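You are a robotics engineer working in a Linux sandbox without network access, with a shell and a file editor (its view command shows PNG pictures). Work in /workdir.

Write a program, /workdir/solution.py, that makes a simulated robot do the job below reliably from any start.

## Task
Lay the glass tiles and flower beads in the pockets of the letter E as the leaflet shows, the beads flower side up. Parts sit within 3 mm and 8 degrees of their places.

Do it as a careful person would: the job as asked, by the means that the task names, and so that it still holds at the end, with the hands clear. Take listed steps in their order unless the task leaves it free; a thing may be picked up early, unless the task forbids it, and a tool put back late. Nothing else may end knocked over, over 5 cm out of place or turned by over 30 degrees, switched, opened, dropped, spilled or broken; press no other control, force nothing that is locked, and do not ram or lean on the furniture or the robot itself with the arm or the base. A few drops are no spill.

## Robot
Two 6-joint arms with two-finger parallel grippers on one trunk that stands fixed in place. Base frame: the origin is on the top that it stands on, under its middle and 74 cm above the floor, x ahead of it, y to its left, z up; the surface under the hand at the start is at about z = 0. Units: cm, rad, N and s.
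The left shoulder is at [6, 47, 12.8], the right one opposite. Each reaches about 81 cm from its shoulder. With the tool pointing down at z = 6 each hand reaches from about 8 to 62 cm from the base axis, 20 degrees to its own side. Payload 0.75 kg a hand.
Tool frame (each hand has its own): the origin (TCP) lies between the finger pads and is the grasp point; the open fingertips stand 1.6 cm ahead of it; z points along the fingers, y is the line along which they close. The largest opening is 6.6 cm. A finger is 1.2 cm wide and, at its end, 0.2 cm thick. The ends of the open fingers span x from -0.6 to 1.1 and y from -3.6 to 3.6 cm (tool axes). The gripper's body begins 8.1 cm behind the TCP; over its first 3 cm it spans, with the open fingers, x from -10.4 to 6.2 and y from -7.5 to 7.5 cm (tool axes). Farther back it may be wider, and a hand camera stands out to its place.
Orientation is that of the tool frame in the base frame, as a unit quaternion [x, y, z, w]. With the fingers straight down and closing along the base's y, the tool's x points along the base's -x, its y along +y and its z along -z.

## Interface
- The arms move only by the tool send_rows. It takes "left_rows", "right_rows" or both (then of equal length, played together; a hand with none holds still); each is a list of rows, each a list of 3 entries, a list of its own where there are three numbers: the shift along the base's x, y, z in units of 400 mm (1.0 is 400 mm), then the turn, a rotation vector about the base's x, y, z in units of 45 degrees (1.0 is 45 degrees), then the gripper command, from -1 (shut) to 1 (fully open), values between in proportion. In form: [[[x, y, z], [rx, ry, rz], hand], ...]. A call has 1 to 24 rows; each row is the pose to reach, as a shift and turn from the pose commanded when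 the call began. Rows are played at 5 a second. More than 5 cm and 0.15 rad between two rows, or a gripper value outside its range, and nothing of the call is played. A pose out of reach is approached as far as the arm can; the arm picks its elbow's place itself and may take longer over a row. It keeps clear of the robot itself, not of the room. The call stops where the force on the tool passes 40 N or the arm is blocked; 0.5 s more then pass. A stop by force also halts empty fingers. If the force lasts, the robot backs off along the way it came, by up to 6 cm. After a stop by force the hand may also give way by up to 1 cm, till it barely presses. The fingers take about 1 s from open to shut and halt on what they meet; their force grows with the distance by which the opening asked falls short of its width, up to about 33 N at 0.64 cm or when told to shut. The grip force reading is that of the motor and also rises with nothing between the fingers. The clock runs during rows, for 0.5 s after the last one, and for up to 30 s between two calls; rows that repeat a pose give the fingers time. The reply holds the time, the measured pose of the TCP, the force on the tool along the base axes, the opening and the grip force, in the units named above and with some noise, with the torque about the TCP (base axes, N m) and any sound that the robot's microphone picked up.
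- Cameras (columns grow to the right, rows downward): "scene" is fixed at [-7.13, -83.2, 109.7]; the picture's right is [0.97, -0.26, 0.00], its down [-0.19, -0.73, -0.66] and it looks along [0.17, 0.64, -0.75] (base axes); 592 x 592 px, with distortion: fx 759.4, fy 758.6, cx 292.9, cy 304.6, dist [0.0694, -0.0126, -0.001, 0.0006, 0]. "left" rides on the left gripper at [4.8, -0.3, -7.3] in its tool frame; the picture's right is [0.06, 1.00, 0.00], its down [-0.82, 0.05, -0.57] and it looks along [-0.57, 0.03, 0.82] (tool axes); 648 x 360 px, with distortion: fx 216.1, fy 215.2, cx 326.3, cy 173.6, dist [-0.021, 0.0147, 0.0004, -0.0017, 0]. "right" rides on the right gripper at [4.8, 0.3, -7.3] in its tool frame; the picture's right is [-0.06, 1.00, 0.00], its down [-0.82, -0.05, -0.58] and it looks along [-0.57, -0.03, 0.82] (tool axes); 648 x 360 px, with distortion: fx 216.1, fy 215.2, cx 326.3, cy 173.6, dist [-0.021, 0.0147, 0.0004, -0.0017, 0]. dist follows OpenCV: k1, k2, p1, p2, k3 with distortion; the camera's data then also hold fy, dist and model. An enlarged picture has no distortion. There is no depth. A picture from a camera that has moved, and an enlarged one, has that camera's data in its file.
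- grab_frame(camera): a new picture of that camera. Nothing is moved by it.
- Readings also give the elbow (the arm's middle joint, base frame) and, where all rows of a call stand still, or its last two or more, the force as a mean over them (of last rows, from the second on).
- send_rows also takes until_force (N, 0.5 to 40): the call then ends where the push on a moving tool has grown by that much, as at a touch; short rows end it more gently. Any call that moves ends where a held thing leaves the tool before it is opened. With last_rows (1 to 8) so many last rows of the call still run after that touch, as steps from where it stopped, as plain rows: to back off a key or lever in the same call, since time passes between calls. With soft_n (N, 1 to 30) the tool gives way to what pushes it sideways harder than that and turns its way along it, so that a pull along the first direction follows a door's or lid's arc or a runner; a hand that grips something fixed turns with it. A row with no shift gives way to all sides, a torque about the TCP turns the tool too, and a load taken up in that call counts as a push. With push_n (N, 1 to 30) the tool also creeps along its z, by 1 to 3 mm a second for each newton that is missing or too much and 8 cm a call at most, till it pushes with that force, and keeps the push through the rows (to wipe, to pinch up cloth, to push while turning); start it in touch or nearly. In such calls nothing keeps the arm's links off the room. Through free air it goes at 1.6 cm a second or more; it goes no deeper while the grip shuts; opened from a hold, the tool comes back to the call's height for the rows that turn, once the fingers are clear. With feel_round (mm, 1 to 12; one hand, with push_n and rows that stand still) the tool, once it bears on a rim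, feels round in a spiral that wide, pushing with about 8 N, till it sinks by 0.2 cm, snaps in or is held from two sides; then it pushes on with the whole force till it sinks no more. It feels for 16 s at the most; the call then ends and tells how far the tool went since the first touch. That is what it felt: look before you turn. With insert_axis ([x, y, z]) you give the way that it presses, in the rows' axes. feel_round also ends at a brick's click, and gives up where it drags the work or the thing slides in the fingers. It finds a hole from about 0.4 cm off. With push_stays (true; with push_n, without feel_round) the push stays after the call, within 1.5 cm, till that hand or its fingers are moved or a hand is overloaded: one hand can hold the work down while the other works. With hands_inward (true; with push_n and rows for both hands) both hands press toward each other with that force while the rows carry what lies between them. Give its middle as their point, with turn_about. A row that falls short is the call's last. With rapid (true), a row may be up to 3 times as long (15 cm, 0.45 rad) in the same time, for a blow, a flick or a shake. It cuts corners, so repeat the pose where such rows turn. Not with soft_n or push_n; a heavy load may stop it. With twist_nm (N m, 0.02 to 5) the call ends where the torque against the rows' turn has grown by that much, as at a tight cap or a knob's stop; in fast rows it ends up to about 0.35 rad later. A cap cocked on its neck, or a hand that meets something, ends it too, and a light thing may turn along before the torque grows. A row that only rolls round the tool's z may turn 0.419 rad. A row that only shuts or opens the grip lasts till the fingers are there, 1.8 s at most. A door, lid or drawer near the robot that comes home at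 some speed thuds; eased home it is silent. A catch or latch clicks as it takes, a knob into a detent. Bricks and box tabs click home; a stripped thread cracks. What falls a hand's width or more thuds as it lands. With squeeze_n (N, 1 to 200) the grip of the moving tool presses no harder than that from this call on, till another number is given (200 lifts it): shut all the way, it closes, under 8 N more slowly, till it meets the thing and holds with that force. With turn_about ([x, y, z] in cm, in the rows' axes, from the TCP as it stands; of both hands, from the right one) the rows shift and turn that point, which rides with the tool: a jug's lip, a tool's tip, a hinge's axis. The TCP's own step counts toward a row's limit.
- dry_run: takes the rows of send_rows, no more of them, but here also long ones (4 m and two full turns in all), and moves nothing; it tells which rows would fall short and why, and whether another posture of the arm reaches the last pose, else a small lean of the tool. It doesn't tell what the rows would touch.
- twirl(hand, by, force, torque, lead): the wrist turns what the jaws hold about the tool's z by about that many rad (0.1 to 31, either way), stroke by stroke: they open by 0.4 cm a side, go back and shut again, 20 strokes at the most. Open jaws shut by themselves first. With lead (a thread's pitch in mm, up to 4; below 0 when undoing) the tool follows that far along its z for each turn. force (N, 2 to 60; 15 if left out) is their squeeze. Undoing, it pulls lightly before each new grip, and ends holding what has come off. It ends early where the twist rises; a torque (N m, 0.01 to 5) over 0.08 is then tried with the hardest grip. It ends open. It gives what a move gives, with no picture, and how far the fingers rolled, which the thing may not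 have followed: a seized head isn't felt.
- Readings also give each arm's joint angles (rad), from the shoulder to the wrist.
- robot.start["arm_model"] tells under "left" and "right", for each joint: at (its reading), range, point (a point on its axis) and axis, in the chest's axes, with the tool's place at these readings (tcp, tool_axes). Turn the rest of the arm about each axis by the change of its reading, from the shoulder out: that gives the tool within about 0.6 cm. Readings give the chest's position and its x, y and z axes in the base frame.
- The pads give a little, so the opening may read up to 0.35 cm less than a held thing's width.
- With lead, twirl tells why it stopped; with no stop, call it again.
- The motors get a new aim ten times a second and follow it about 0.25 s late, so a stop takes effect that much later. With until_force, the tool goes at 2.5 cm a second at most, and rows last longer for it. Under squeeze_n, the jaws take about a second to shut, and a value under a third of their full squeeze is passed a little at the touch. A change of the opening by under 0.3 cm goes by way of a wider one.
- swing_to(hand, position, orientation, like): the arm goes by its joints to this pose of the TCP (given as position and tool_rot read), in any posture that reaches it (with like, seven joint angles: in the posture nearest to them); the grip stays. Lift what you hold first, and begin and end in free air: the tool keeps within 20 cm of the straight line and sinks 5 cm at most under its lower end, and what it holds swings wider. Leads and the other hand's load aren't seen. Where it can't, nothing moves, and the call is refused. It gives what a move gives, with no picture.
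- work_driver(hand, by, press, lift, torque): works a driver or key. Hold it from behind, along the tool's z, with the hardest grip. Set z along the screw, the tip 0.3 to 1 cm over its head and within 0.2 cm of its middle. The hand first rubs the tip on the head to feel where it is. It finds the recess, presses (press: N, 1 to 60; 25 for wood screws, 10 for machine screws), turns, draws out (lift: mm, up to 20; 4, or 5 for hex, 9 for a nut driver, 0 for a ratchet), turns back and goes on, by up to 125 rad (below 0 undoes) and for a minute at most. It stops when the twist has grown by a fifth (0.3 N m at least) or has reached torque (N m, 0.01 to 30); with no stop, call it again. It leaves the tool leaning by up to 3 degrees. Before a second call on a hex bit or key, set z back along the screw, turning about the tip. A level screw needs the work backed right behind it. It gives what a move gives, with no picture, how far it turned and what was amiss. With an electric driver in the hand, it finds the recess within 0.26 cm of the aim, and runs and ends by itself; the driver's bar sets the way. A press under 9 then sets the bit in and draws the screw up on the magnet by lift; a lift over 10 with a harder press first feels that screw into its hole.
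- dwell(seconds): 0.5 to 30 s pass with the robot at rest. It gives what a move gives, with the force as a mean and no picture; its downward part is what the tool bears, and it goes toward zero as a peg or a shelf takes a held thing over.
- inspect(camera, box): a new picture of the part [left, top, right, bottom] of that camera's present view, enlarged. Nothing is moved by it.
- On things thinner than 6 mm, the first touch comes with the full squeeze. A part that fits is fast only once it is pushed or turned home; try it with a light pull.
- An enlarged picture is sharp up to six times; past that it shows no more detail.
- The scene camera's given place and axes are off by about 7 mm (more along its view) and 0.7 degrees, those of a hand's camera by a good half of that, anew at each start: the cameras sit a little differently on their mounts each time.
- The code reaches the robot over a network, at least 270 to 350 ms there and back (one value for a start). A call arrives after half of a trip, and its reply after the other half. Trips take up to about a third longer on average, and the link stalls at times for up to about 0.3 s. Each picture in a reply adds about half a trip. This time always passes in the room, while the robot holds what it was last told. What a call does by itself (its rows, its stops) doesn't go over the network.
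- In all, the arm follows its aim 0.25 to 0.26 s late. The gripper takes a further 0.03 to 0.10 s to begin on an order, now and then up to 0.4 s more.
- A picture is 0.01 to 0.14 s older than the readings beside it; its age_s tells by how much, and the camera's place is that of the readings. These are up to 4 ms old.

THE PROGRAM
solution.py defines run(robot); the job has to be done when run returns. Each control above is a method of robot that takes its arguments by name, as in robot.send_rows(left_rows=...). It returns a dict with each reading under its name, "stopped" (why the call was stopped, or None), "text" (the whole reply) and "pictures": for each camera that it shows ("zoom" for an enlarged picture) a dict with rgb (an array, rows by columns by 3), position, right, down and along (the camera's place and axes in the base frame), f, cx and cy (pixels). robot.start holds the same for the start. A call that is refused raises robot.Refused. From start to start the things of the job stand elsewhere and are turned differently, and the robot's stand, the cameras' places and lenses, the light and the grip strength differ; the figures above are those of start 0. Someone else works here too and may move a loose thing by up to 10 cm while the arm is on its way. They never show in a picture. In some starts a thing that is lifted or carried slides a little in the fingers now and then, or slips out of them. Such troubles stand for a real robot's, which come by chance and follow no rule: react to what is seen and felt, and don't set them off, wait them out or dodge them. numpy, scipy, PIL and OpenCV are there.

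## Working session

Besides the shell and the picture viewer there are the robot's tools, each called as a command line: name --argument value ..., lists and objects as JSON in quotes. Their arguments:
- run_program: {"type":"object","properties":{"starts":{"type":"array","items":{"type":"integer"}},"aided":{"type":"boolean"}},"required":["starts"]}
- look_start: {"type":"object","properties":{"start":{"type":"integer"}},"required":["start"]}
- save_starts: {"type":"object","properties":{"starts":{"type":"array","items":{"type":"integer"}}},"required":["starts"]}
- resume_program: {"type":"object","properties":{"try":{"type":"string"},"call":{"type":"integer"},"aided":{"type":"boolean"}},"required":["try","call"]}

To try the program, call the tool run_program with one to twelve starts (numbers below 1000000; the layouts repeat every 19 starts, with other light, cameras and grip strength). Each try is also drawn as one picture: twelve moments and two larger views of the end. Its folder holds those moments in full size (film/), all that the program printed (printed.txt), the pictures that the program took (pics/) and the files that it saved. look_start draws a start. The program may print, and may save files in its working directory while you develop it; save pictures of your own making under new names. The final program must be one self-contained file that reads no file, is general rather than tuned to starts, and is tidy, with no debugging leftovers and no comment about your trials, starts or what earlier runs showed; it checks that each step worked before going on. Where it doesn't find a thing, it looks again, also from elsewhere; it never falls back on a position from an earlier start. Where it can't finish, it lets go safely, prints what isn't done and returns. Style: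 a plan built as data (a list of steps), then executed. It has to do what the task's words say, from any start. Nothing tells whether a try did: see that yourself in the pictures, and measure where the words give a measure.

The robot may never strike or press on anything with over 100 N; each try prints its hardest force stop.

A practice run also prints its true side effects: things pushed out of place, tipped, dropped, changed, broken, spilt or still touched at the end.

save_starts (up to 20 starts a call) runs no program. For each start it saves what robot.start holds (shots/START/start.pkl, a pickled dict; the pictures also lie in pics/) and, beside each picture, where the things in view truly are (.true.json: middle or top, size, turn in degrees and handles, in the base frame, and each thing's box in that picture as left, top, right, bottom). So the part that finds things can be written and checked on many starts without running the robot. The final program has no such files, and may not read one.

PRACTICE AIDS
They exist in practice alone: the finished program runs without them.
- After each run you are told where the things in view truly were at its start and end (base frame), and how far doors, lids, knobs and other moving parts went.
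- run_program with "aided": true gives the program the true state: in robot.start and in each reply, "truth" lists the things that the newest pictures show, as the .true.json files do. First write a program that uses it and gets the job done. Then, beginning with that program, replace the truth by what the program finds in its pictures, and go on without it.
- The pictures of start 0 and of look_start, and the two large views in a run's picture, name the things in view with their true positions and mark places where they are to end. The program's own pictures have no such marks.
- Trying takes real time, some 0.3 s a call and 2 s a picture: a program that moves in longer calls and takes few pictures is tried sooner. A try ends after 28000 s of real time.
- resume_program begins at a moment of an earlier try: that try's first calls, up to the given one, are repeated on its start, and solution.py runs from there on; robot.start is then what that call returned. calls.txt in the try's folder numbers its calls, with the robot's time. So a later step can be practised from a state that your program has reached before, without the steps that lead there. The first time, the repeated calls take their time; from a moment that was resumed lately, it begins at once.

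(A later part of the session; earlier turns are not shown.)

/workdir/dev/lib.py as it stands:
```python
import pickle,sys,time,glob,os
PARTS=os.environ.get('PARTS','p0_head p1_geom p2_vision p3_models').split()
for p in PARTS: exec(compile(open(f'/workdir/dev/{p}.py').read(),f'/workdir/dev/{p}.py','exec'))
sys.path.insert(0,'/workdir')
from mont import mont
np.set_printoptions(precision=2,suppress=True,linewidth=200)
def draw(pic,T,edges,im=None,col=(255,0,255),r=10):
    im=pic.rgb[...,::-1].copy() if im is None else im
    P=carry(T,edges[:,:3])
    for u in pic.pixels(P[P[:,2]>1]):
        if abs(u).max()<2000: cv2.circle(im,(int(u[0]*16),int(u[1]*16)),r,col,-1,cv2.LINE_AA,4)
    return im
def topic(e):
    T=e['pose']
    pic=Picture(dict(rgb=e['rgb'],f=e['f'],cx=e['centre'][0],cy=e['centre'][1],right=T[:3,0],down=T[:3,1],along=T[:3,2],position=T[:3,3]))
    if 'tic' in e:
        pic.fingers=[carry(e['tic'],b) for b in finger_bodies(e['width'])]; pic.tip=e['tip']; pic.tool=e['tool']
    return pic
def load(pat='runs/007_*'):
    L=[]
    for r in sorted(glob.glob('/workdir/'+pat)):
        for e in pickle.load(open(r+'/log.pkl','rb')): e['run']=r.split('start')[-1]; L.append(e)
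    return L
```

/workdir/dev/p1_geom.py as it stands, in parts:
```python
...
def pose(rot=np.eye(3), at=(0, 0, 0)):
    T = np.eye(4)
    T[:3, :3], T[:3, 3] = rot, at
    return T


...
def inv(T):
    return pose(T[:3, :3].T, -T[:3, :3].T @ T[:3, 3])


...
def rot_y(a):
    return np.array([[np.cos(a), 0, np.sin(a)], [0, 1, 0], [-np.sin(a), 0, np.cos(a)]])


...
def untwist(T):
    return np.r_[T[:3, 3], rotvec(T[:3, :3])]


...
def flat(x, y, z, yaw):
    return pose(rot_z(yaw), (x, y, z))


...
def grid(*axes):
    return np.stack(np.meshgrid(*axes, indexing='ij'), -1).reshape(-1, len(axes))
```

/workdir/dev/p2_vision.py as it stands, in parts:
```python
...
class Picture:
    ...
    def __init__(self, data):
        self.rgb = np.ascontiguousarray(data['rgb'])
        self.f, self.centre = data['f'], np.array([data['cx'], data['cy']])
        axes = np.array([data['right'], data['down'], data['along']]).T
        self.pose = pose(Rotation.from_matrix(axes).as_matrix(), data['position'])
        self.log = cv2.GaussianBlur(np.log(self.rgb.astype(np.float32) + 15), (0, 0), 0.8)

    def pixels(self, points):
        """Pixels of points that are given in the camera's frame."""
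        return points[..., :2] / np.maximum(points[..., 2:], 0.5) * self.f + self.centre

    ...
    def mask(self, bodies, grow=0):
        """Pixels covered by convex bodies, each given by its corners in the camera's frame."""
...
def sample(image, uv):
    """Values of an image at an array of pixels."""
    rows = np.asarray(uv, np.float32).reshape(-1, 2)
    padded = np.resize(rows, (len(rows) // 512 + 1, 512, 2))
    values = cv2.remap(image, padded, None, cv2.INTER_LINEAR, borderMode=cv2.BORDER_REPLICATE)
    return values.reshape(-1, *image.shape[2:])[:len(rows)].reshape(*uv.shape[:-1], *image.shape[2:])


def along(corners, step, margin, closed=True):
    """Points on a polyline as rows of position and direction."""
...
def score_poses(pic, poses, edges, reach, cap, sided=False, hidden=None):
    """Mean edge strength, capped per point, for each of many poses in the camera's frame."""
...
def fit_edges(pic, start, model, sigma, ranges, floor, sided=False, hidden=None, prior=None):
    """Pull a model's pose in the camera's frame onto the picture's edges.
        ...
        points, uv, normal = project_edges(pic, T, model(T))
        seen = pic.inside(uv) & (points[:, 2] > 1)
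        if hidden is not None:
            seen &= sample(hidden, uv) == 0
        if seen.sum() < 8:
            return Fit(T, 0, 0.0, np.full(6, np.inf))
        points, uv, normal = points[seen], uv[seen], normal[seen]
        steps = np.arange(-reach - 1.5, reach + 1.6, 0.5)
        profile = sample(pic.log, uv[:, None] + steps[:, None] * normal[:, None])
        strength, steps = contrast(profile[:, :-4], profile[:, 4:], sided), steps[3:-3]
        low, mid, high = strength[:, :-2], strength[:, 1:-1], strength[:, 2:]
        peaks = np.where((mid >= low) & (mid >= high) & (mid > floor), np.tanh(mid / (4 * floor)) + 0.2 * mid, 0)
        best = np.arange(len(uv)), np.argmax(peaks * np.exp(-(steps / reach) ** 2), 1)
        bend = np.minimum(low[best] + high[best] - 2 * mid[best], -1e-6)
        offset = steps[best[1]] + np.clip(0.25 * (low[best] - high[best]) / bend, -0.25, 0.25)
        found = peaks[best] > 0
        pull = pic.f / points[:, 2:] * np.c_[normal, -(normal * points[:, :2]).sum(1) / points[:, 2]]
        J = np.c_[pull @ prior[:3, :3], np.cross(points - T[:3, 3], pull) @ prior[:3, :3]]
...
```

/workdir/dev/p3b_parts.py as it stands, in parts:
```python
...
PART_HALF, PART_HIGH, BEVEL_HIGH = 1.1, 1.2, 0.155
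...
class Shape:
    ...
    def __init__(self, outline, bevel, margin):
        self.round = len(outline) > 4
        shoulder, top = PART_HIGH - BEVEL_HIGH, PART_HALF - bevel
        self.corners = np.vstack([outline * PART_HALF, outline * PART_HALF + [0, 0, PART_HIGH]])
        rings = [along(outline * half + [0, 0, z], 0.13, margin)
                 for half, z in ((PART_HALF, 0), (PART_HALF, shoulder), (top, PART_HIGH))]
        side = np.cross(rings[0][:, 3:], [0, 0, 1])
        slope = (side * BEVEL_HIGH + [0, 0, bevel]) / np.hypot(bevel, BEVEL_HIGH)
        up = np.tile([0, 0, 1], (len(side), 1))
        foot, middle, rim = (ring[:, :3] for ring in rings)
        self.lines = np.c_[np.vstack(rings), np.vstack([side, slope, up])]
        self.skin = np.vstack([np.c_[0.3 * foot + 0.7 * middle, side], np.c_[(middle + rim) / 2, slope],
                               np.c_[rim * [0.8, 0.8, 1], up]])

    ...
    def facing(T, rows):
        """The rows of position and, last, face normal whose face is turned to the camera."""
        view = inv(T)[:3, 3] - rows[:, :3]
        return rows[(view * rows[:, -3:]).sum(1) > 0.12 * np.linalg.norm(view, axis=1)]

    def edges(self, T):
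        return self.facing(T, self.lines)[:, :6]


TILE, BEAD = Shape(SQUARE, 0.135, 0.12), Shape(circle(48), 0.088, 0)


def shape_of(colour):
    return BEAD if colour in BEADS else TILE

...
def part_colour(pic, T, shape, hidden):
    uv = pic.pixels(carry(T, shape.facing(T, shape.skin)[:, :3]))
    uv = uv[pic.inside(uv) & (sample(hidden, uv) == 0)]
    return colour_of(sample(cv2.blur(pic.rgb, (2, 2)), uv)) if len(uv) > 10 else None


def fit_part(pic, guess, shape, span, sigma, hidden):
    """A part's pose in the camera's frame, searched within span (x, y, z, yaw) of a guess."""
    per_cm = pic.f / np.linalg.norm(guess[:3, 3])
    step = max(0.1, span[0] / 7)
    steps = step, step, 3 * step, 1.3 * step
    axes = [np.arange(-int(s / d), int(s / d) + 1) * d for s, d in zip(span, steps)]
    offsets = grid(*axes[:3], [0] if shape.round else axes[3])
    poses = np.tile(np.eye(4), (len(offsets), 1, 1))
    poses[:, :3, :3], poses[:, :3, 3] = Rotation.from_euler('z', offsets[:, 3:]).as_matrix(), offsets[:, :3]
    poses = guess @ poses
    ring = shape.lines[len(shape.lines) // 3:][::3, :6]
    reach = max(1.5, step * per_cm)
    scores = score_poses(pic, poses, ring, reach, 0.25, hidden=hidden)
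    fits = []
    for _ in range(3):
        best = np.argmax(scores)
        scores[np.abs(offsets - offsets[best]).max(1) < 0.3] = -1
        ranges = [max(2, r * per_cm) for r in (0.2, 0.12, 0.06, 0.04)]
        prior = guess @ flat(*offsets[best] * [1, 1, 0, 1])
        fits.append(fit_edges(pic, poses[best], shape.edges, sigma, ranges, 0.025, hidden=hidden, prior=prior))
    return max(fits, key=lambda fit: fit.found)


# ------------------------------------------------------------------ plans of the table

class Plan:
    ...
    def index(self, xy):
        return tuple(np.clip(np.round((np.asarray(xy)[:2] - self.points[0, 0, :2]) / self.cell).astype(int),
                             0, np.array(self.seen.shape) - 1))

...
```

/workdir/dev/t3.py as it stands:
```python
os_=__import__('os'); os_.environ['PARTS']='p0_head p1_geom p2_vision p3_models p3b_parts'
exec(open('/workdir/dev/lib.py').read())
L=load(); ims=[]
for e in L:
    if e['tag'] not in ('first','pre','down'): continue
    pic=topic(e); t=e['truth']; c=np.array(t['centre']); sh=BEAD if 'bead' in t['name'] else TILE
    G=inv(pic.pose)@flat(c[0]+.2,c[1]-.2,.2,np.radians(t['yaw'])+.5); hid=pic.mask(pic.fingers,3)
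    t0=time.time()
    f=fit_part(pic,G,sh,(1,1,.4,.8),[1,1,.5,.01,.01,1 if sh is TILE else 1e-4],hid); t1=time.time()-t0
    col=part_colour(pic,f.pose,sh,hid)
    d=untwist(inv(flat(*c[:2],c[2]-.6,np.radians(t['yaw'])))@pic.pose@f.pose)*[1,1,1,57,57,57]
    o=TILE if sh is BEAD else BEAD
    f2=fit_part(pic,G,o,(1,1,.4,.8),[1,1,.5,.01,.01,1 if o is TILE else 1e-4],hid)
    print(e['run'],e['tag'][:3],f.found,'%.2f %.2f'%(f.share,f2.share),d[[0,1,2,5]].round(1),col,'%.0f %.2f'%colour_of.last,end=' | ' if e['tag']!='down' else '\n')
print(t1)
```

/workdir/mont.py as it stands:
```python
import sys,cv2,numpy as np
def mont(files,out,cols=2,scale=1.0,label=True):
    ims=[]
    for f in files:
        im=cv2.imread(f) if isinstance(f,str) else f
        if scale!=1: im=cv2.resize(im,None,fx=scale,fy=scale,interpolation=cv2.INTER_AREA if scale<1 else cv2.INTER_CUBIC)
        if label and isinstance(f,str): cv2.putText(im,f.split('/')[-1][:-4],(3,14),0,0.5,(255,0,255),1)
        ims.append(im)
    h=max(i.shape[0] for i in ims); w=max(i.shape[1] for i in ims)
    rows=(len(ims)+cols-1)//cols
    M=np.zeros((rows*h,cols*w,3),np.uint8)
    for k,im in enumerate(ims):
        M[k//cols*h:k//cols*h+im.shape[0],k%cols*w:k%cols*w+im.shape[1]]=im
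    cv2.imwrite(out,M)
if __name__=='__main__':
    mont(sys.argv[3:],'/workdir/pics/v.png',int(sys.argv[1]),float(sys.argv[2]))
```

```bash
cd /workdir; python3 - <<'EOF'
s=open('dev/p3b_parts.py').read()
s=s.replace("""        rings = [along(outline * half + [0, 0, z], 0.13, margin)
                 for half, z in ((PART_HALF, 0), (PART_HALF, shoulder), (top, PART_HIGH))]
        side = np.cross(rings[0][:, 3:], [0, 0, 1])
""","""        ring = along(outline, 0.12, margin)
        rings = [np.c_[ring[:, :3] * half + [0, 0, z], ring[:, 3:]]
                 for half, z in ((PART_HALF, 0), (PART_HALF, shoulder), (top, PART_HIGH))]
        side = np.cross(ring[:, 3:], [0, 0, 1])
""")
open('dev/p3b_parts.py','w').write(s)
EOF
python3 dev/t3.py
```

```text
1 fir 61 0.64 0.42 [-0.1  0.2  0.6 28.5] blue 223 0.61 | 1 pre 53 0.53 0.29 [-0.4  0.4  0.7 28.5] blue 220 0.74 | 1 dow 53 0.56 0.32 [-0.4  0.4  0.4 28.5] blue 220 0.72
1 fir 88 0.69 0.39 [-0.1  0.1 -0.3  0.5] green 149 0.62 | 1 pre 126 0.88 0.34 [-0.3  0.  -0.2  0.3] green 153 0.76 | 1 dow 106 0.83 0.43 [-0.3  0.  -0.1  0.5] green 152 0.74
1 fir 91 0.71 0.43 [ 0.2 -0.1 -0.3  0.3] green 148 0.61 | 1 pre 130 0.90 0.33 [ 0.2 -0.1 -0.1  0.4] green 152 0.73 | 1 dow 106 0.74 0.40 [ 0.3 -0.1 -0.1  0.2] green 153 0.75
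1 fir 76 0.79 0.44 [-0.5  0.  -0.2 28.5] blue 223 0.60 | 1 pre 79 0.78 0.30 [-0.4  0.1 -0.2 28.5] blue 221 0.73 | 1 dow 75 0.78 0.20 [-0.3  0.2 -0.2 28.5] blue 220 0.75
1 fir 68 0.71 0.38 [-0.2  0.1 -0.3 28.5] blue 223 0.61 | 1 pre 79 0.77 0.26 [-0.1  0.2 -0.2 28.5] blue 221 0.73 | 1 dow 51 0.53 0.28 [ 0.   0.6  0.3 28.5] blue 220 0.74
1 fir 105 0.82 0.45 [-0.3  0.4 -0.5 -1.5] green 151 0.66 | 1 pre 138 0.96 0.30 [-0.2  0.3 -0.3 -1.2] green 154 0.76 | 1 dow 118 0.82 0.29 [-0.1  0.3 -0.2 -1.3] green 154 0.73
12 fir 81 0.84 0.56 [-0.1  0.  -0.1 28.5] red 5 0.72 | 12 pre 89 0.89 0.26 [-0.1  0.  -0.  28.5] red 4 0.72 | 12 dow 87 0.90 0.27 [-0.1  0.  -0.  28.5] red 2 0.74
12 fir 103 0.80 0.40 [-0.  -0.  -0.2  0.1] green 148 0.59 | 12 pre 140 0.97 0.37 [-0.1 -0.1 -0.1  0.1] green 155 0.80 | 12 dow 117 0.81 0.37 [-0.1 -0.  -0.1  0.4] green 155 0.81
12 fir 123 0.96 0.45 [ 0.1 -0.1  0.  -0.1] yellow 45 0.81 | 12 pre 86 0.60 0.44 [ 0.2 -0.1  0.1 -0. ] yellow 45 0.86 | 12 dow 90 0.62 0.41 [ 0.1 -0.1  0.  -0.8] yellow 45 0.87
12 fir 79 0.62 0.32 [-0.1 -0.2 -0.2 -0.6] green 152 0.63 | 12 pre 119 0.83 0.32 [-0.1 -0.3 -0.1 -0.7] green 155 0.79 | 12 dow 93 0.65 0.29 [-0.2 -0.3 -0.3 -0.6] green 156 0.83
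12 fir 99 0.77 0.42 [-0.2  0.  -0.2 -0.2] green 151 0.63 | 12 pre 131 0.91 0.35 [-0.2 -0.  -0.1 -0. ] green 154 0.70 | 12 dow 117 0.81 0.36 [-0.2  0.  -0.1  0.1] green 155 0.76
12 fir 120 0.94 0.49 [-0.3 -0.2 -0.1 -0.5] green 153 0.64 | 12 pre 120 0.83 0.33 [-0.3 -0.3 -0.1 -0.6] green 154 0.73 | 12 dow 80 0.56 0.34 [-0.6 -0.3  0.4 -0.5] green 155 0.75
15 fir 75 0.78 0.48 [ 0.1 -0.1 -0.1 28.5] red 3 0.71 | 15 pre 90 0.90 0.33 [ 0.1 -0.1 -0.1 28.5] red 3 0.73 | 15 dow 75 0.80 0.28 [ 0.1 -0.1 -0.1 28.5] red 2 0.72
15 fir 96 0.75 0.45 [-0.1  0.1  0.4  0.1] green 154 0.70 | 15 pre 6 0.05 0.04 [ 1.1 -0.6  0.4 -2.7] white 285 0.05 | 15 dow 20 0.14 0.10 [-0.6  0.2  0.2 47.6] white 276 0.05
15 fir 80 0.62 0.33 [0.  0.  0.1 0.1] white 25 0.11 | 15 pre 99 0.69 0.27 [ 0.  0. -0.  0.] white 27 0.16 | 15 dow 93 0.73 0.23 [ 0.  -0.1  0.1 -0.1] white 29 0.24
15 fir 64 0.50 0.34 [-0.4  0.5  0.5  0.2] white 18 0.06 | 15 pre 113 0.78 0.24 [-0.3  0.6  0.2 -0. ] white 20 0.07 | 15 dow 106 0.83 0.26 [-0.3  0.6  0.2 -0. ] white 24 0.09
15 fir 112 0.88 0.49 [ 0.4 -0.2  0.  -0.1] green 154 0.66 | 15 pre 98 0.68 0.43 [ 0.5 -0.2  0.  -0.3] green 157 0.83 | 15 dow 99 0.69 0.47 [ 0.5 -0.4  0.  -0.3] green 157 0.82
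15 fir 122 0.95 0.47 [ 0.4 -0.2 -0.1  0.2] green 154 0.65 | 15 pre 99 0.69 0.44 [ 0.5 -0.2  0.  -0.2] green 157 0.82 | 15 dow 109 0.85 0.50 [ 0.5 -0.2  0.  -0.1] green 156 0.79
17 fir 71 0.74 0.45 [ 0.  -0.1  0.7 28.5] red 1 0.67 | 17 pre 54 0.54 0.37 [-0.3  0.   0.8 28.5] red 3 0.82 | 17 dow 49 0.51 0.45 [-0.2 -0.   0.4 28.5] red 3 0.81
17 fir 122 0.95 0.46 [-0.  -0.  -0.1 -0.2] yellow 48 0.79 | 17 pre 116 0.81 0.51 [-0.   0.  -0.1 -0.1] yellow 49 0.89 | 17 dow 113 0.78 0.53 [-0.   0.   0.  -0.3] yellow 47 0.88
17 fir 123 0.96 0.51 [ 0.2 -0.   0.2  0.2] yellow 49 0.71 | 17 pre 98 0.68 0.42 [ 0.2 -0.1  0.1  0.1] yellow 49 0.90 | 17 dow 108 0.75 0.46 [ 0.2 -0.   0.1 -0. ] yellow 49 0.93
17 fir 53 0.55 0.39 [-0.1 -0.   0.2 28.5] blue 222 0.59 | 17 pre 75 0.75 0.21 [-0.1 -0.   0.1 28.5] blue 219 0.73 | 17 dow 67 0.71 0.21 [-0.1 -0.1  0.  28.5] blue 219 0.75
17 fir 64 0.50 0.25 [-0.2  0.1  0.5 -0.2] white 39 0.09 | 17 pre 81 0.56 0.19 [-0.3  0.1  0.2 -0.3] white 28 0.16 | 17 dow 107 0.74 0.21 [-0.2  0.1  0.1 -0.2] white 28 0.19
17 fir 96 0.75 0.41 [-0.   0.1 -0.4 -0.3] green 148 0.62 | 17 pre 135 0.94 0.25 [-0.   0.1 -0.2 -0.4] green 150 0.69 | 17 dow 79 0.62 0.26 [-0.   0.2 -0.1 -0.2] green 149 0.66
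30 fir 59 0.61 0.46 [ 0.1  0.1  0.4 28.5] blue 223 0.60 | 30 pre 82 0.81 0.35 [-0.  -0.   0.  28.5] blue 221 0.67 | 30 dow 68 0.70 0.32 [-0.  -0.   0.1 28.5] blue 220 0.72
30 fir 80 0.62 0.50 [-0.   0.3 -0.  -0.1] green 150 0.72 | 30 pre 97 0.67 0.38 [-0.   0.2  0.1  0. ] green 148 0.67 | 30 dow 116 0.91 0.32 [-0.2  0.1  0.1  0.1] green 151 0.75
30 fir 103 0.80 0.47 [0.2 0.2 0.1 0.5] green 151 0.73 | 30 pre 57 0.40 0.44 [ 0.3  0.   0.2 -5.1] green 152 0.79 | 30 dow 109 0.76 0.41 [0.2 0.2 0.  0.5] green 152 0.77
30 fir 67 0.70 0.39 [ 0.2  0.  -0.1 28.5] blue 222 0.60 | 30 pre 96 0.92 0.35 [ 0.2  0.   0.  28.5] blue 221 0.67 | 30 dow 79 0.81 0.31 [ 0.2  0.  -0.1 28.5] blue 221 0.68
30 fir 111 0.87 0.46 [ 0.4  0.  -0.1 -0.1] yellow 46 0.82 | 30 pre 127 0.88 0.46 [ 0.3 -0.1 -0.1 -0.2] yellow 46 0.92 | 30 dow 121 0.84 0.47 [ 0.3 -0.1 -0.   0. ] yellow 45 0.90
30 fir 112 0.88 0.47 [-0.3  0.1 -0.3 -0.4] green 151 0.72 | 30 pre 86 0.60 0.39 [ 0.2  0.2  0.8 -0.6] green 151 0.75 | 30 dow 116 0.81 0.49 [-0.1  0.2 -0.  -0.7] green 152 0.76
4 fir 84 0.88 0.52 [-0.  -0.  -0.  28.5] red 6 0.74 | 4 pre 87 0.87 0.31 [-0.1  0.  -0.  28.5] red 3 0.74 | 4 dow 89 0.93 0.26 [-0.   0.  -0.  28.5] red 3 0.77
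4 fir 92 0.72 0.48 [-0.2 -0.1 -0.2 -2.1] yellow 46 0.85 | 4 pre 127 0.88 0.42 [-0.2 -0.1 -0.2 -0.3] yellow 46 0.90 | 4 dow 107 0.84 0.44 [-0.3 -0.2 -0.  -0.4] yellow 46 0.87
4 fir 98 0.77 0.35 [ 0.6 -0.   0.  -0.4] white 31 0.16 | 4 pre 113 0.78 0.24 [ 0.6 -0.   0.  -0.5] white 29 0.18 | 4 dow 121 0.95 0.24 [ 0.6 -0.   0.  -0.5] white 32 0.19
4 fir 114 0.89 0.49 [-0.1 -0.  -0.1  0.3] green 148 0.64 | 4 pre 139 0.97 0.46 [-0.1  0.  -0.   0.3] green 154 0.80 | 4 dow 108 0.75 0.55 [-0.1  0.1 -0.2  0.4] green 154 0.78
4 fir 111 0.87 0.44 [ 0.  -0.1 -0.1  0.2] green 148 0.66 | 4 pre 138 0.96 0.50 [ 0.  -0.1 -0.   0. ] green 154 0.80 | 4 dow 119 0.83 0.56 [ 0.1 -0.1  0.1  0.1] green 154 0.78
4 fir 128 1.00 0.43 [-0.1  0.3 -0.  -0.5] yellow 48 0.84 | 4 pre 136 0.94 0.40 [-0.2  0.3  0.  -0.6] yellow 48 0.90 | 4 dow 111 0.77 0.44 [-0.2  0.3  0.2 -0.5] yellow 48 0.89
5 fir 63 0.66 0.45 [ 0.  -0.  -0.1 28.5] blue 222 0.59 | 5 pre 2 0.02 0.01 [ 0.1 -0.5 -0.2 28.5] white 32 0.47 | 5 dow 21 0.22 0.20 [ 0.5  0.5 -0.4 28.5] white 31 0.46
5 fir 80 0.62 0.33 [-0.1  0.   0.1 -0.6] white 38 0.16 | 5 pre 125 0.87 0.29 [-0.1 -0.   0.  -0.6] white 30 0.22 | 5 dow 118 0.82 0.25 [-0.1 -0.1  0.  -0.6] white 30 0.30
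5 fir 66 0.52 0.26 [ 0.2  0.   0.2 -0.6] white 32 0.15 | 5 pre 114 0.79 0.27 [ 0.1  0.1 -0.1 -0.6] white 31 0.17 | 5 dow 83 0.58 0.26 [ 0.4  0.1 -0.  -0.6] white 26 0.20
5 fir 126 0.98 0.40 [-0.  -0.2  0.  -0.6] yellow 45 0.79 | 5 pre 94 0.65 0.46 [-0.1  0.2  0.7 -0.6] yellow 45 0.92 | 5 dow 95 0.66 0.55 [-0.1  0.1 -0.  -0.5] yellow 45 0.90
5 fir 126 0.98 0.43 [ 0.1 -0.1 -0.   0.3] yellow 45 0.80 | 5 pre 125 0.87 0.45 [-0.  -0.1 -0.  -0.1] yellow 45 0.91 | 5 dow 65 0.45 0.39 [ 0.   0.   0.2 -2.9] yellow 45 0.90
5 fir 127 0.99 0.44 [-0.  -0.1 -0.2 -0.7] yellow 45 0.84 | 5 pre 97 0.67 0.42 [ 0.  -0.1 -0.2 -0.5] yellow 45 0.94 | 5 dow 121 0.84 0.39 [-0.1 -0.1 -0.  -0.2] yellow 45 0.93
9 fir 95 0.74 0.44 [ 0.2  0.2 -0.4 -0.4] green 152 0.66 | 9 pre 137 0.95 0.38 [ 0.3  0.1 -0.2 -0.5] green 152 0.66 | 9 dow 117 0.81 0.34 [ 0.2  0.1 -0.1 -0.5] green 152 0.68
9 fir 93 0.73 0.44 [-0.1  0.2 -0.4 -0.1] green 153 0.70 | 9 pre 8 0.07 0.06 [-1.3  0.8 -0.   4.7] white 34 0.39 | 9 dow 22 0.14 0.17 [ 0.5  0.1 -0.5 48.7] white 33 0.39
9 fir 74 0.58 0.39 [-0.1 -0.4  0.1 -0.3] white 33 0.11 | 9 pre 104 0.72 0.24 [-0.1 -0.4 -0.  -0.3] white 31 0.13 | 9 dow 108 0.75 0.32 [-0.1 -0.3 -0.  -0.4] white 34 0.14
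9 fir 51 0.53 0.40 [-0.1  0.1  0.4 28.5] blue 222 0.66 | 9 pre 81 0.80 0.33 [-0.1  0.   0.3 28.5] blue 221 0.70 | 9 dow 88 0.93 0.33 [-0.2 -0.   0.2 28.5] blue 220 0.72
9 fir 95 0.74 0.46 [ 0.2 -0.1  0.  -0.6] yellow 43 0.82 | 9 pre 110 0.76 0.46 [ 0.2 -0.2  0.  -0.6] yellow 44 0.91 | 9 dow 118 0.92 0.47 [ 0.2 -0.2  0.1 -0.5] yellow 44 0.88
9 fir 68 0.53 0.36 [ 0.3  0.4 -0.2  0.4] green 148 0.61 | 9 pre 129 0.90 0.37 [0.  0.4 0.1 0.1] green 151 0.74 | 9 dow 115 0.80 0.33 [0.  0.4 0.1 0.2] green 150 0.71
0.02559375762939453
```

```bash
cd /workdir; python3 - <<'EOF'
s=open('dev/p3b_parts.py').read()
a=s.index('def fit_part'); b=s.index('# ------------------------------------------------------------------ plans')
s=s[:a]+'''def nearby(T, spans, steps):
    """Poses round T, shifted along its x and y, raised along the line of sight and turned."""
    offsets = grid(*[np.arange(-int(span / step), int(span / step) + 1) * step for span, step in zip(spans, steps)])
    sight = inv(T)[:3, 3]
    poses = np.tile(np.eye(4), (len(offsets), 1, 1))
    poses[:, :3, :3] = Rotation.from_euler('z', offsets[:, 3:]).as_matrix()
    poses[:, :3, 3] = offsets[:, :3] * [1, 1, 0] + offsets[:, 2:3] * sight / max(sight[2], 1)
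    return T @ poses, offsets


def fit_part(pic, guess, shape, spans, sigma, hidden):
    """A part's pose in the camera's frame, looked for within spans (x, y, height, turn) of a guess."""
    per_cm = pic.f / np.linalg.norm(guess[:3, 3])
    turning = np.array([1, 1, 1, not shape.round])
    steps = max(0.09, spans[0] / 9) * np.array([1, 1, 5, 1.2])
    poses, offsets = nearby(guess, spans * turning, steps)
    scores = np.zeros(len(poses))
    for turn in np.unique(offsets[:, 3]):
        same = offsets[:, 3] == turn
        scores[same] = score_poses(pic, poses[same], shape.outline(guess @ flat(0, 0, 0, turn))[::2],
                                   max(1.5, steps[0] * per_cm), 0.4, hidden=hidden)
    fine, fits = max(1.0, 0.03 * per_cm), []
    for _ in range(4):
        best = np.argmax(scores)
        scores[np.abs((offsets - offsets[best]) / steps).max(1) < 1.5] = -1
        close, _ = nearby(poses[best], np.minimum(1.01 * steps, np.add(spans, 0.1)) * turning, steps / [3, 3, 2, 2])
        start = close[np.argmax(score_poses(pic, close, shape.edges(poses[best])[::2], 1.3 * fine, 0.2, hidden=hidden))]
        fit = fit_edges(pic, start, shape.edges, sigma, (2 * fine, 2, 2), 0.025, hidden=hidden)
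        fits.append((score_poses(pic, fit.pose[None], shape.edges(fit.pose), fine, 0.2, hidden=hidden)[0], fit))
    return max(fits, key=lambda pair: pair[0])[1]


'''+s[b:]
s=s.replace('''    def edges(self, T):
        return self.facing(T, self.lines)[:, :6]
''','''    def edges(self, T):
        return self.facing(T, self.lines)[:, :6]

    def outline(self, T):
        """The edges that border on the background."""
        rings = self.lines.reshape(3, -1, 9)
        shown = ((inv(T)[:3, 3] - rings[..., :3]) * rings[..., 6:]).sum(-1) > 0
        return rings[np.argmax(shown, 0), np.arange(rings.shape[1]), :6]
''')
open('dev/p3b_parts.py','w').write(s)
s=open('dev/t3.py').read()
s=s[:s.index("    print(e['run']")]+'''    R.append((f.share,f2.share,*d[[0,1,2,5]],sh is BEAD))
    if (f.share<.7 or abs(d[2])>.3) and f.share>.25:
        im=draw(pic,f.pose,sh.edges(f.pose),r=6); u=pic.pixels(f.pose[:3,3]).astype(int); im=cv2.copyMakeBorder(im,200,200,200,200,0)[u[1]+130:u[1]+330,u[0]+110:u[0]+290].copy()
        cv2.putText(im,'%.2f %.2f'%(f.share,d[2]),(2,12),0,.45,(255,255,255)); ims.append(im)
R=np.array(R); ok=R[:,0]>.25
print(t1,ok.sum(),np.quantile(R[ok,0],[0,.05,.25,.5]),np.quantile(R[ok,1],[.5,.95,1]),np.quantile(R[ok,4],[0,.05,.25,.5,.75,.95,1]),np.quantile(R[ok&(R[:,6]==0),5],[0,.05,.5,.95,1]))
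mont(ims,'pics/v.png',6,1.5)
'''
s=s.replace("ims=[]","ims=[]; R=[]")
open('dev/t3.py','w').write(s)
EOF
python3 dev/t3.py
```

```text
0.09097123146057129 138 [0.49 0.62 0.75 0.81] [0.37 0.5  0.56] [-0.48 -0.29 -0.12 -0.01  0.07  0.38  0.88] [-1.46 -0.71 -0.14  0.52  1.1 ]
```

View /workdir/pics/v.png

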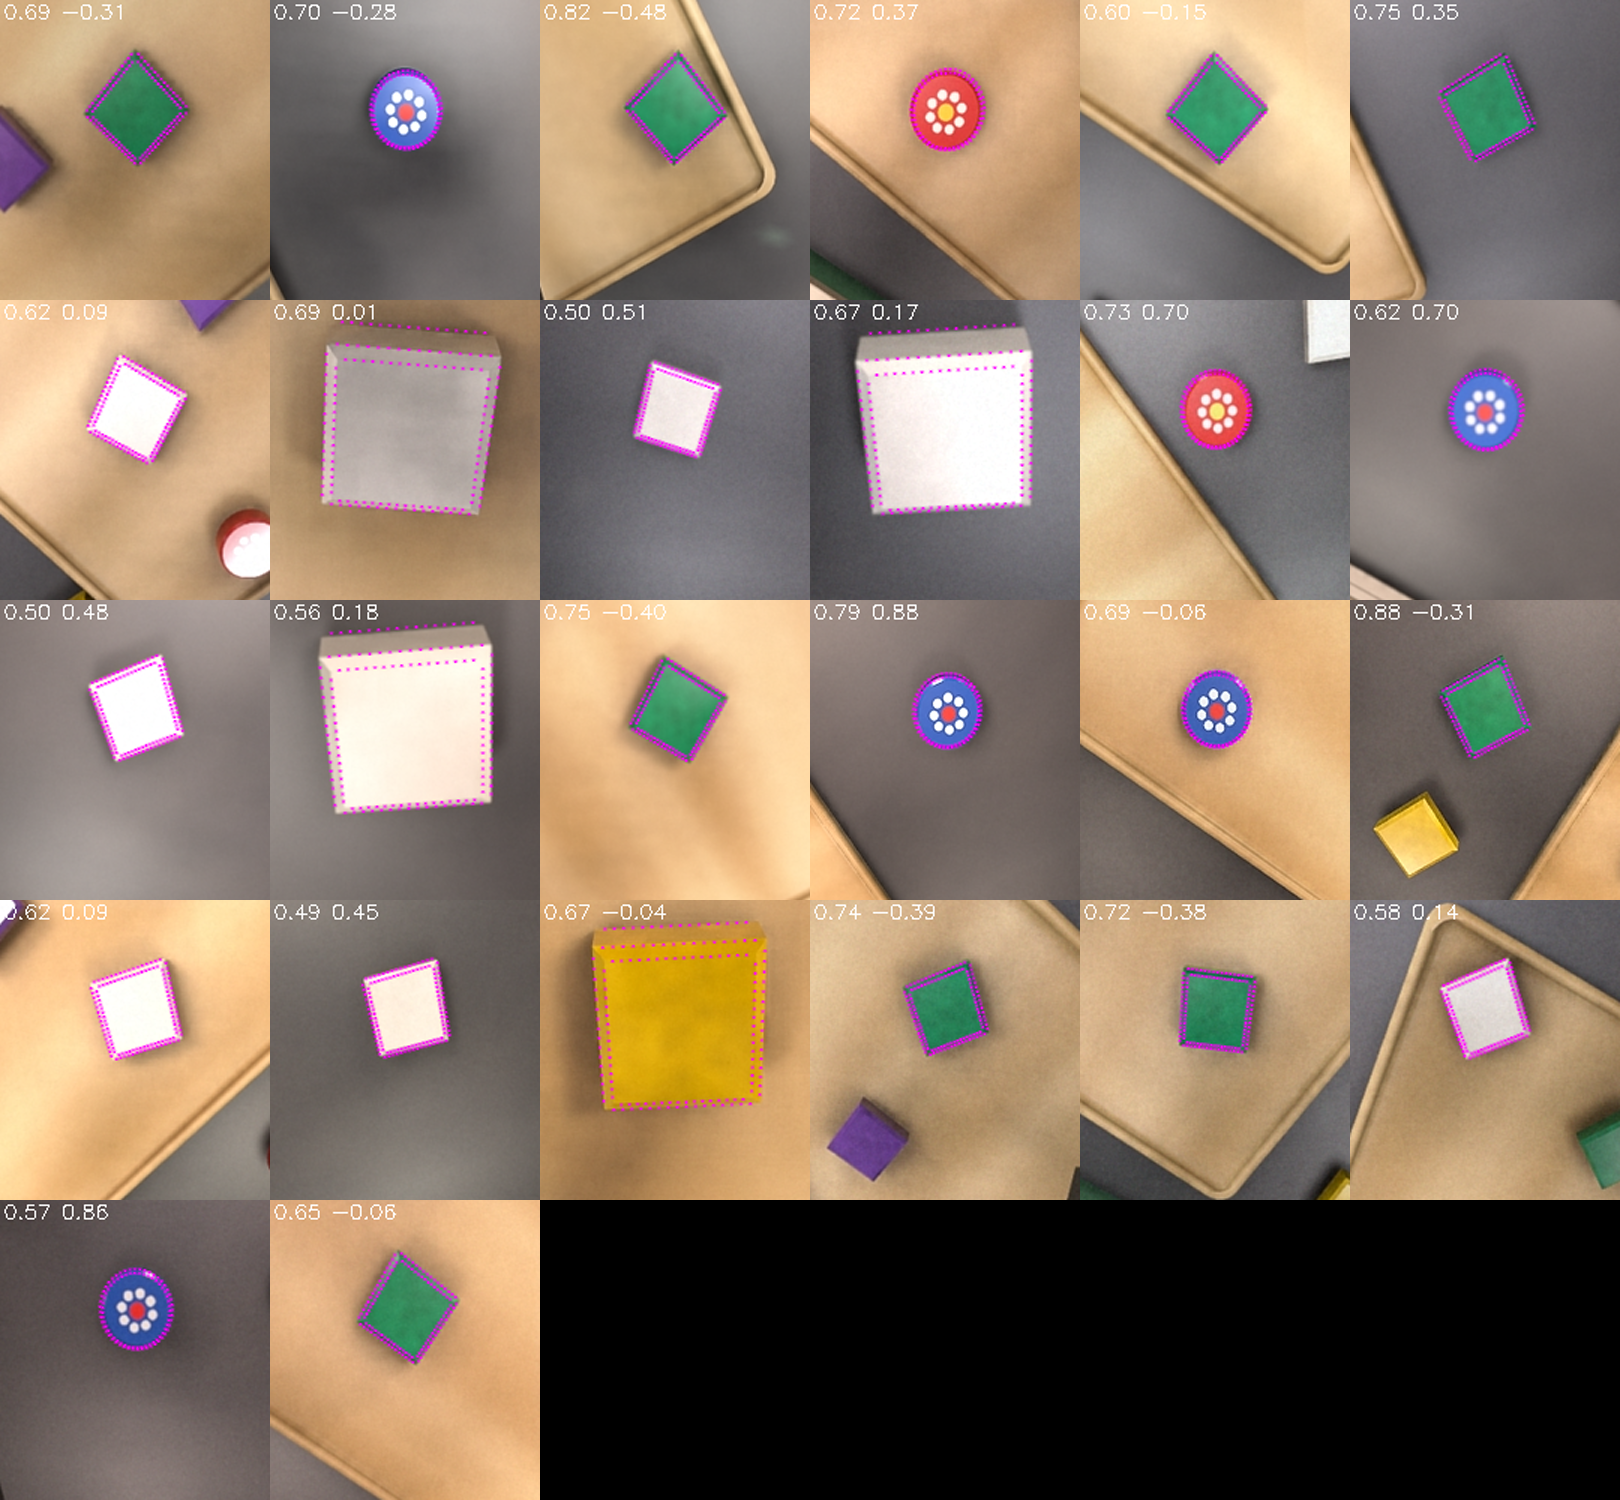

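```bash
cd /workdir; cat > dev/t4.py <<'EOF'
os_=__import__('os'); os_.environ['PARTS']='p0_head p1_geom p2_vision p3_models p3b_parts'
exec(open('/workdir/dev/lib.py').read())
L=load(); R={}
for e in L:
    if e['tag'] not in ('first','pre','down'): continue
    pic=topic(e); t=e['truth']; c=np.array(t['centre']); sh=BEAD if 'bead' in t['name'] else TILE
    G=inv(pic.pose)@flat(c[0]+.2,c[1]-.2,.2,np.radians(t['yaw'])+.5); hid=pic.mask(pic.fingers,3)
    f=fit_part(pic,G,sh,(1,1,.5,.8),[1,1,.5,.01,.01,1 if sh is TILE else 1e-4],hid)
    R.setdefault(e['tag'],[]).append([f.share,*((pic.pose@f.pose)[:3,3]-c+[0,0,.6])])
A,B,C=(np.array(R[k]) for k in ('first','pre','down')); ok=B[:,0]>.3
print('share',[np.quantile(X[ok,0],[0,.1,.5]) for X in (A,B,C)])
print('first-down mean',(A-C)[ok,1:].mean(0),'sd',(A-C)[ok,1:].std(0)); print('pre-down',(B-C)[ok,1:].mean(0),(B-C)[ok,1:].std(0),np.abs(B-C)[ok,1:].max(0)); print('down',C[ok,1:].mean(0),C[ok,1:].std(0))
EOF
python3 dev/t4.py
python3 - <<'EOF'
s=open('dev/p2_vision.py').read()
s=s.replace("""        self.log = cv2.GaussianBlur(np.log(self.rgb.astype(np.float32) + 15), (0, 0), 0.8)
""","""        self.soft = cv2.GaussianBlur(self.rgb.astype(np.float32) + 15, (0, 0), 0.8)
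        self.log = np.log(self.soft)
""")
s=s.replace("""        profile = sample(pic.log, uv[:, None] + steps[:, None] * normal[:, None])
""","""        profile = sample(pic.soft, uv[:, None] + steps[:, None] * normal[:, None])
        profile /= profile.mean(1, keepdims=True)
""")
open('dev/p2_vision.py','w').write(s)
EOF
python3 dev/t4.py
```

```text
share [array([0.48, 0.55, 0.76]), array([0.56, 0.72, 0.85]), array([0.72, 0.74, 0.81])]
first-down mean [-0.03  0.04  0.12] sd [0.11 0.06 0.32]
pre-down [ 0.01  0.01 -0.02] [0.05 0.04 0.06] [0.13 0.14 0.15]
down [ 0.08 -0.06  0.  ] [0.2  0.17 0.1 ]
share [array([0.39, 0.62, 0.74]), array([0.56, 0.74, 0.85]), array([0.74, 0.77, 0.84])]
first-down mean [-0.03  0.04  0.13] sd [0.1  0.07 0.33]
pre-down [ 0.01  0.02 -0.01] [0.05 0.04 0.05] [0.14 0.15 0.13]
down [ 0.08 -0.06  0.01] [0.2  0.17 0.1 ]
```

```bash
cd /workdir; cat > dev/t5.py <<'EOF'
os_=__import__('os'); os_.environ['PARTS']='p0_head p1_geom p2_vision p3_models p3b_parts'
exec(open('/workdir/dev/lib.py').read())
L=load(); ims=[]; rows=[]
for i,e in enumerate(L):
    if e['tag']!='low': continue
    out=[]
    for g in L[i-2:i+1]:
        pic=topic(g); sh=BEAD if 'bead' in g['truth']['name'] else TILE
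        G=g['tic']@pose(rot_y(np.pi),(0,0,.5)); hid=pic.mask(pic.fingers,2)
        f=fit_part(pic,G,sh,(.7,.2,.6,.03),[1,1,1,.01,.03,.03 if sh is TILE else 1e-4],hid)
        d=untwist(inv(G)@f.pose)*[1,1,1,57,57,57]; out.append(np.r_[f.share,d])
    out=np.array(out); rows.append(out)
    if out[:,0].min()<.65 or np.ptp(out[:,1:4],axis=0).max()>.1:
        print(e['run'],e['side'],part_colour(pic,f.pose,sh,hid),*out)
        ims.append(draw(pic,f.pose,sh.edges(f.pose),r=6)[60:330,200:450])
rows=np.array(rows); print(np.quantile(rows[...,0],[0,.1,.5],axis=0)); print('mean',rows[:,2].mean(0),'sd',rows[:,2].std(0)); print('low-held',(rows[:,2]-rows[:,0]).std(0)*10,'over-held',(rows[:,1]-rows[:,0]).std(0)*10)
if ims: mont(ims,'pics/v.png',5,1.2)
EOF
python3 dev/t5.py
```

```text
1 left green [ 0.77  0.19  0.03 -0.15  0.01 -1.24 -0.35] [ 0.83  0.2   0.01 -0.18 -0.02 -1.28 -0.05] [ 0.58  0.2  -0.01 -0.18  0.15 -1.04 -0.19]
1 left green [ 0.72  0.15  0.03 -0.04  0.1  -1.59 -0.42] [ 0.84  0.15 -0.02 -0.04  0.02 -1.53  0.02] [ 0.56  0.19  0.05 -0.15  0.09 -1.14 -0.33]
1 right blue [ 0.78 -0.3   0.04 -0.24 -0.14 -0.28  0.  ] [ 0.93 -0.24  0.02 -0.41 -0.37 -0.67  0.  ] [ 0.78 -0.22  0.02 -0.42 -0.51 -1.    0.  ]
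1 right blue [ 0.88 -0.17  0.02 -0.22 -0.43 -1.52  0.  ] [ 0.89 -0.13  0.01 -0.37 -0.36 -0.86 -0.  ] [ 0.89 -0.13  0.   -0.33 -0.58 -1.2  -0.  ]
1 right green [ 0.67 -0.38  0.04 -0.32  0.   -0.4   0.95] [ 0.77 -0.33  0.06 -0.51  0.04  0.15  1.07] [ 0.73 -0.38  0.03 -0.32 -0.07 -0.37  0.71]
12 left yellow [ 0.84 -0.11  0.   -0.13  0.17 -1.93 -0.19] [ 0.86 -0.06  0.15 -0.32  0.13 -1.23  0.02] [ 0.8  -0.1   0.   -0.15  0.05 -1.93 -0.21]
12 right green [ 0.77  0.11 -0.01 -0.15  0.1  -1.41  0.01] [ 0.83  0.09 -0.02 -0.15  0.01 -1.04 -0.2 ] [ 0.68  0.15  0.03 -0.28 -0.04 -1.   -0.35]
12 right green [ 0.76 -0.12  0.01 -0.25 -0.08 -1.5  -0.19] [ 0.59 -0.08 -0.04 -0.43 -0.01 -0.71 -0.06] [ 0.72 -0.22  0.01 -0.22  0.05  1.56 -0.1 ]
12 right green [ 0.75 -0.23  0.02 -0.21 -0.09 -1.29  0.  ] [ 0.73 -0.22 -0.02 -0.3  -0.04 -0.81  0.14] [ 0.8  -0.35  0.   -0.07 -0.09  1.4  -0.03]
15 left red [ 0.88  0.16  0.01 -0.03  0.4  -2.26  0.  ] [ 0.83  0.2   0.01 -0.21  0.24 -1.38  0.  ] [ 0.83  0.19  0.02 -0.14  0.21 -1.61 -0.  ]
15 left white [ 0.69  0.07  0.01 -0.15  0.23 -1.69 -0.05] [ 0.86  0.08  0.12 -0.22  0.08 -1.19 -0.01] [ 0.75  0.05  0.01 -0.11  0.22 -1.7  -0.04]
15 right green [ 0.73 -0.04 -0.01 -0.   -0.05 -2.16  0.28] [ 0.92 -0.04  0.   -0.09 -0.   -1.13  0.5 ] [ 0.98 -0.14 -0.01  0.06 -0.23  0.45  0.43]
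15 right green [ 0.81 -0.08 -0.01  0.04 -0.16 -2.07  0.36] [ 0.92 -0.06 -0.01 -0.09 -0.06 -0.83  0.48] [ 0.77 -0.05  0.   -0.06 -0.12 -1.4   0.49]
17 left red [ 0.68  0.19  0.   -0.37  0.17 -0.22  0.  ] [ 0.82  0.07 -0.02 -0.01  0.29 -0.96 -0.  ] [ 0.87  0.08 -0.01 -0.02  0.52 -0.77  0.  ]
17 left yellow [ 0.74 -0.05  0.01  0.02  0.06 -2.   -0.29] [ 0.83 -0.03  0.02 -0.09  0.03 -1.66 -0.54] [ 0.92 -0.04  0.01 -0.02  0.18 -1.81 -0.38]
17 left yellow [ 0.88  0.1   0.03  0.03 -0.04 -2.19  0.15] [ 0.67  0.16 -0.05 -0.2   0.02 -0.96  0.05] [ 0.89  0.09  0.01  0.04  0.08 -1.93  0.41]
17 right blue [ 0.89  0.03  0.01 -0.12  0.09 -1.39  0.  ] [ 0.92  0.03 -0.   -0.17  0.11 -0.69 -0.  ] [ 0.88  0.01  0.01 -0.07  0.07 -1.3  -0.  ]
17 right green [ 0.67  0.06  0.06 -0.36  0.29 -1.36  0.21] [ 0.92  0.02 -0.02 -0.3   0.01 -1.02  0.03] [ 0.74  0.   -0.02 -0.24  0.04 -1.27  0.01]
30 right blue [ 0.82  0.11  0.03  0.04 -0.51 -1.96 -0.  ] [ 0.89  0.14  0.02 -0.09 -0.37 -1.35 -0.  ] [ 0.85  0.12  0.03  0.03 -0.4  -1.88 -0.  ]
30 right yellow [ 0.96  0.39  0.01 -0.06 -0.08 -2.03  0.33] [ 0.9   0.44 -0.03 -0.24 -0.04 -1.46  0.16] [ 0.81  0.41 -0.01 -0.11 -0.   -1.87  0.13]
4 left red [ 0.89 -0.19  0.01 -0.14  0.04 -1.4   0.  ] [ 0.83 -0.16  0.   -0.29  0.01 -0.7   0.  ] [ 0.86 -0.16  0.01 -0.27 -0.03 -1.11  0.  ]
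4 left white [ 0.94  0.63  0.01  0.04  0.17 -2.52  0.14] [ 0.99  0.64 -0.   -0.03  0.05 -2.04  0.04] [ 0.75  0.69  0.03 -0.11  0.14 -1.97 -0.01]
4 right green [ 0.79 -0.14  0.   -0.02 -0.16 -2.24  0.39] [ 0.85 -0.16  0.   -0.01 -0.04 -1.41  0.35] [ 0.76 -0.28  0.01  0.14 -0.1   0.9   0.38]
4 right green [ 0.82 -0.15 -0.   -0.14 -0.23 -2.08  0.32] [ 0.79 -0.11 -0.03 -0.28 -0.07 -1.48  0.28] [ 0.73 -0.1   0.04 -0.31 -0.14 -1.48  0.19]
4 right yellow [ 0.85 -0.19  0.01  0.07 -0.06 -1.71 -0.3 ] [ 0.91 -0.22  0.01  0.11 -0.03 -1.36 -0.13] [ 0.69 -0.13  0.03 -0.13 -0.15 -1.04 -0.26]
5 left white [ 0.7  -0.04  0.   -0.12  0.16 -2.04 -0.04] [ 0.84 -0.03 -0.   -0.2  -0.   -1.33 -0.07] [ 0.72  0.01 -0.01 -0.29  0.13 -1.25 -0.02]
5 right yellow [ 0.97  0.04  0.   -0.05 -0.08 -2.14  0.28] [ 0.86  0.02 -0.   -0.05 -0.05 -1.47  0.12] [ 0.7   0.08  0.04 -0.21  0.07 -1.29  0.02]
5 right yellow [ 0.7  -0.    0.   -0.35 -0.09 -1.14  0.2 ] [ 0.8  -0.07 -0.   -0.16  0.01 -0.96  0.21] [ 0.77 -0.06 -0.01 -0.17 -0.12 -1.1   0.06]
5 right yellow [ 0.84 -0.01  0.01 -0.03 -0.17 -1.78  0.19] [ 0.78  0.03 -0.03 -0.21  0.   -1.13  0.14] [ 0.95 -0.03 -0.    0.   -0.04 -1.71  0.21]
9 left white [ 0.69  0.21 -0.03 -0.39  0.07 -1.19  0.03] [ 0.87  0.09 -0.   -0.09  0.02 -1.62 -0.15] [ 0.62  0.2  -0.08 -0.36  0.08 -0.96 -0.04]
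9 right yellow [ 0.69  0.17 -0.02 -0.1   0.04 -1.08 -0.46] [ 0.89  0.19  0.03 -0.24  0.05 -0.07 -0.61] [ 0.72  0.19  0.03 -0.21  0.02 -0.39 -0.35]
9 right green [ 0.76 -0.4  -0.03  0.    0.01 -1.47 -0.21] [ 0.76 -0.42 -0.03 -0.   -0.02 -1.1  -0.17] [ 0.73 -0.48 -0.01  0.11  0.05 -0.13 -0.07]
[[0.67 0.59 0.56]
 [0.68 0.76 0.69]
 [0.78 0.87 0.79]]
mean [ 0.79  0.04  0.01 -0.13  0.03 -1.12  0.  ] sd [0.09 0.23 0.02 0.14 0.22 0.83 0.26]
low-held [1.06 0.5  0.23 1.08 1.26 8.21 1.25] over-held [0.97 0.4  0.37 1.22 1.19 3.87 1.45]
```

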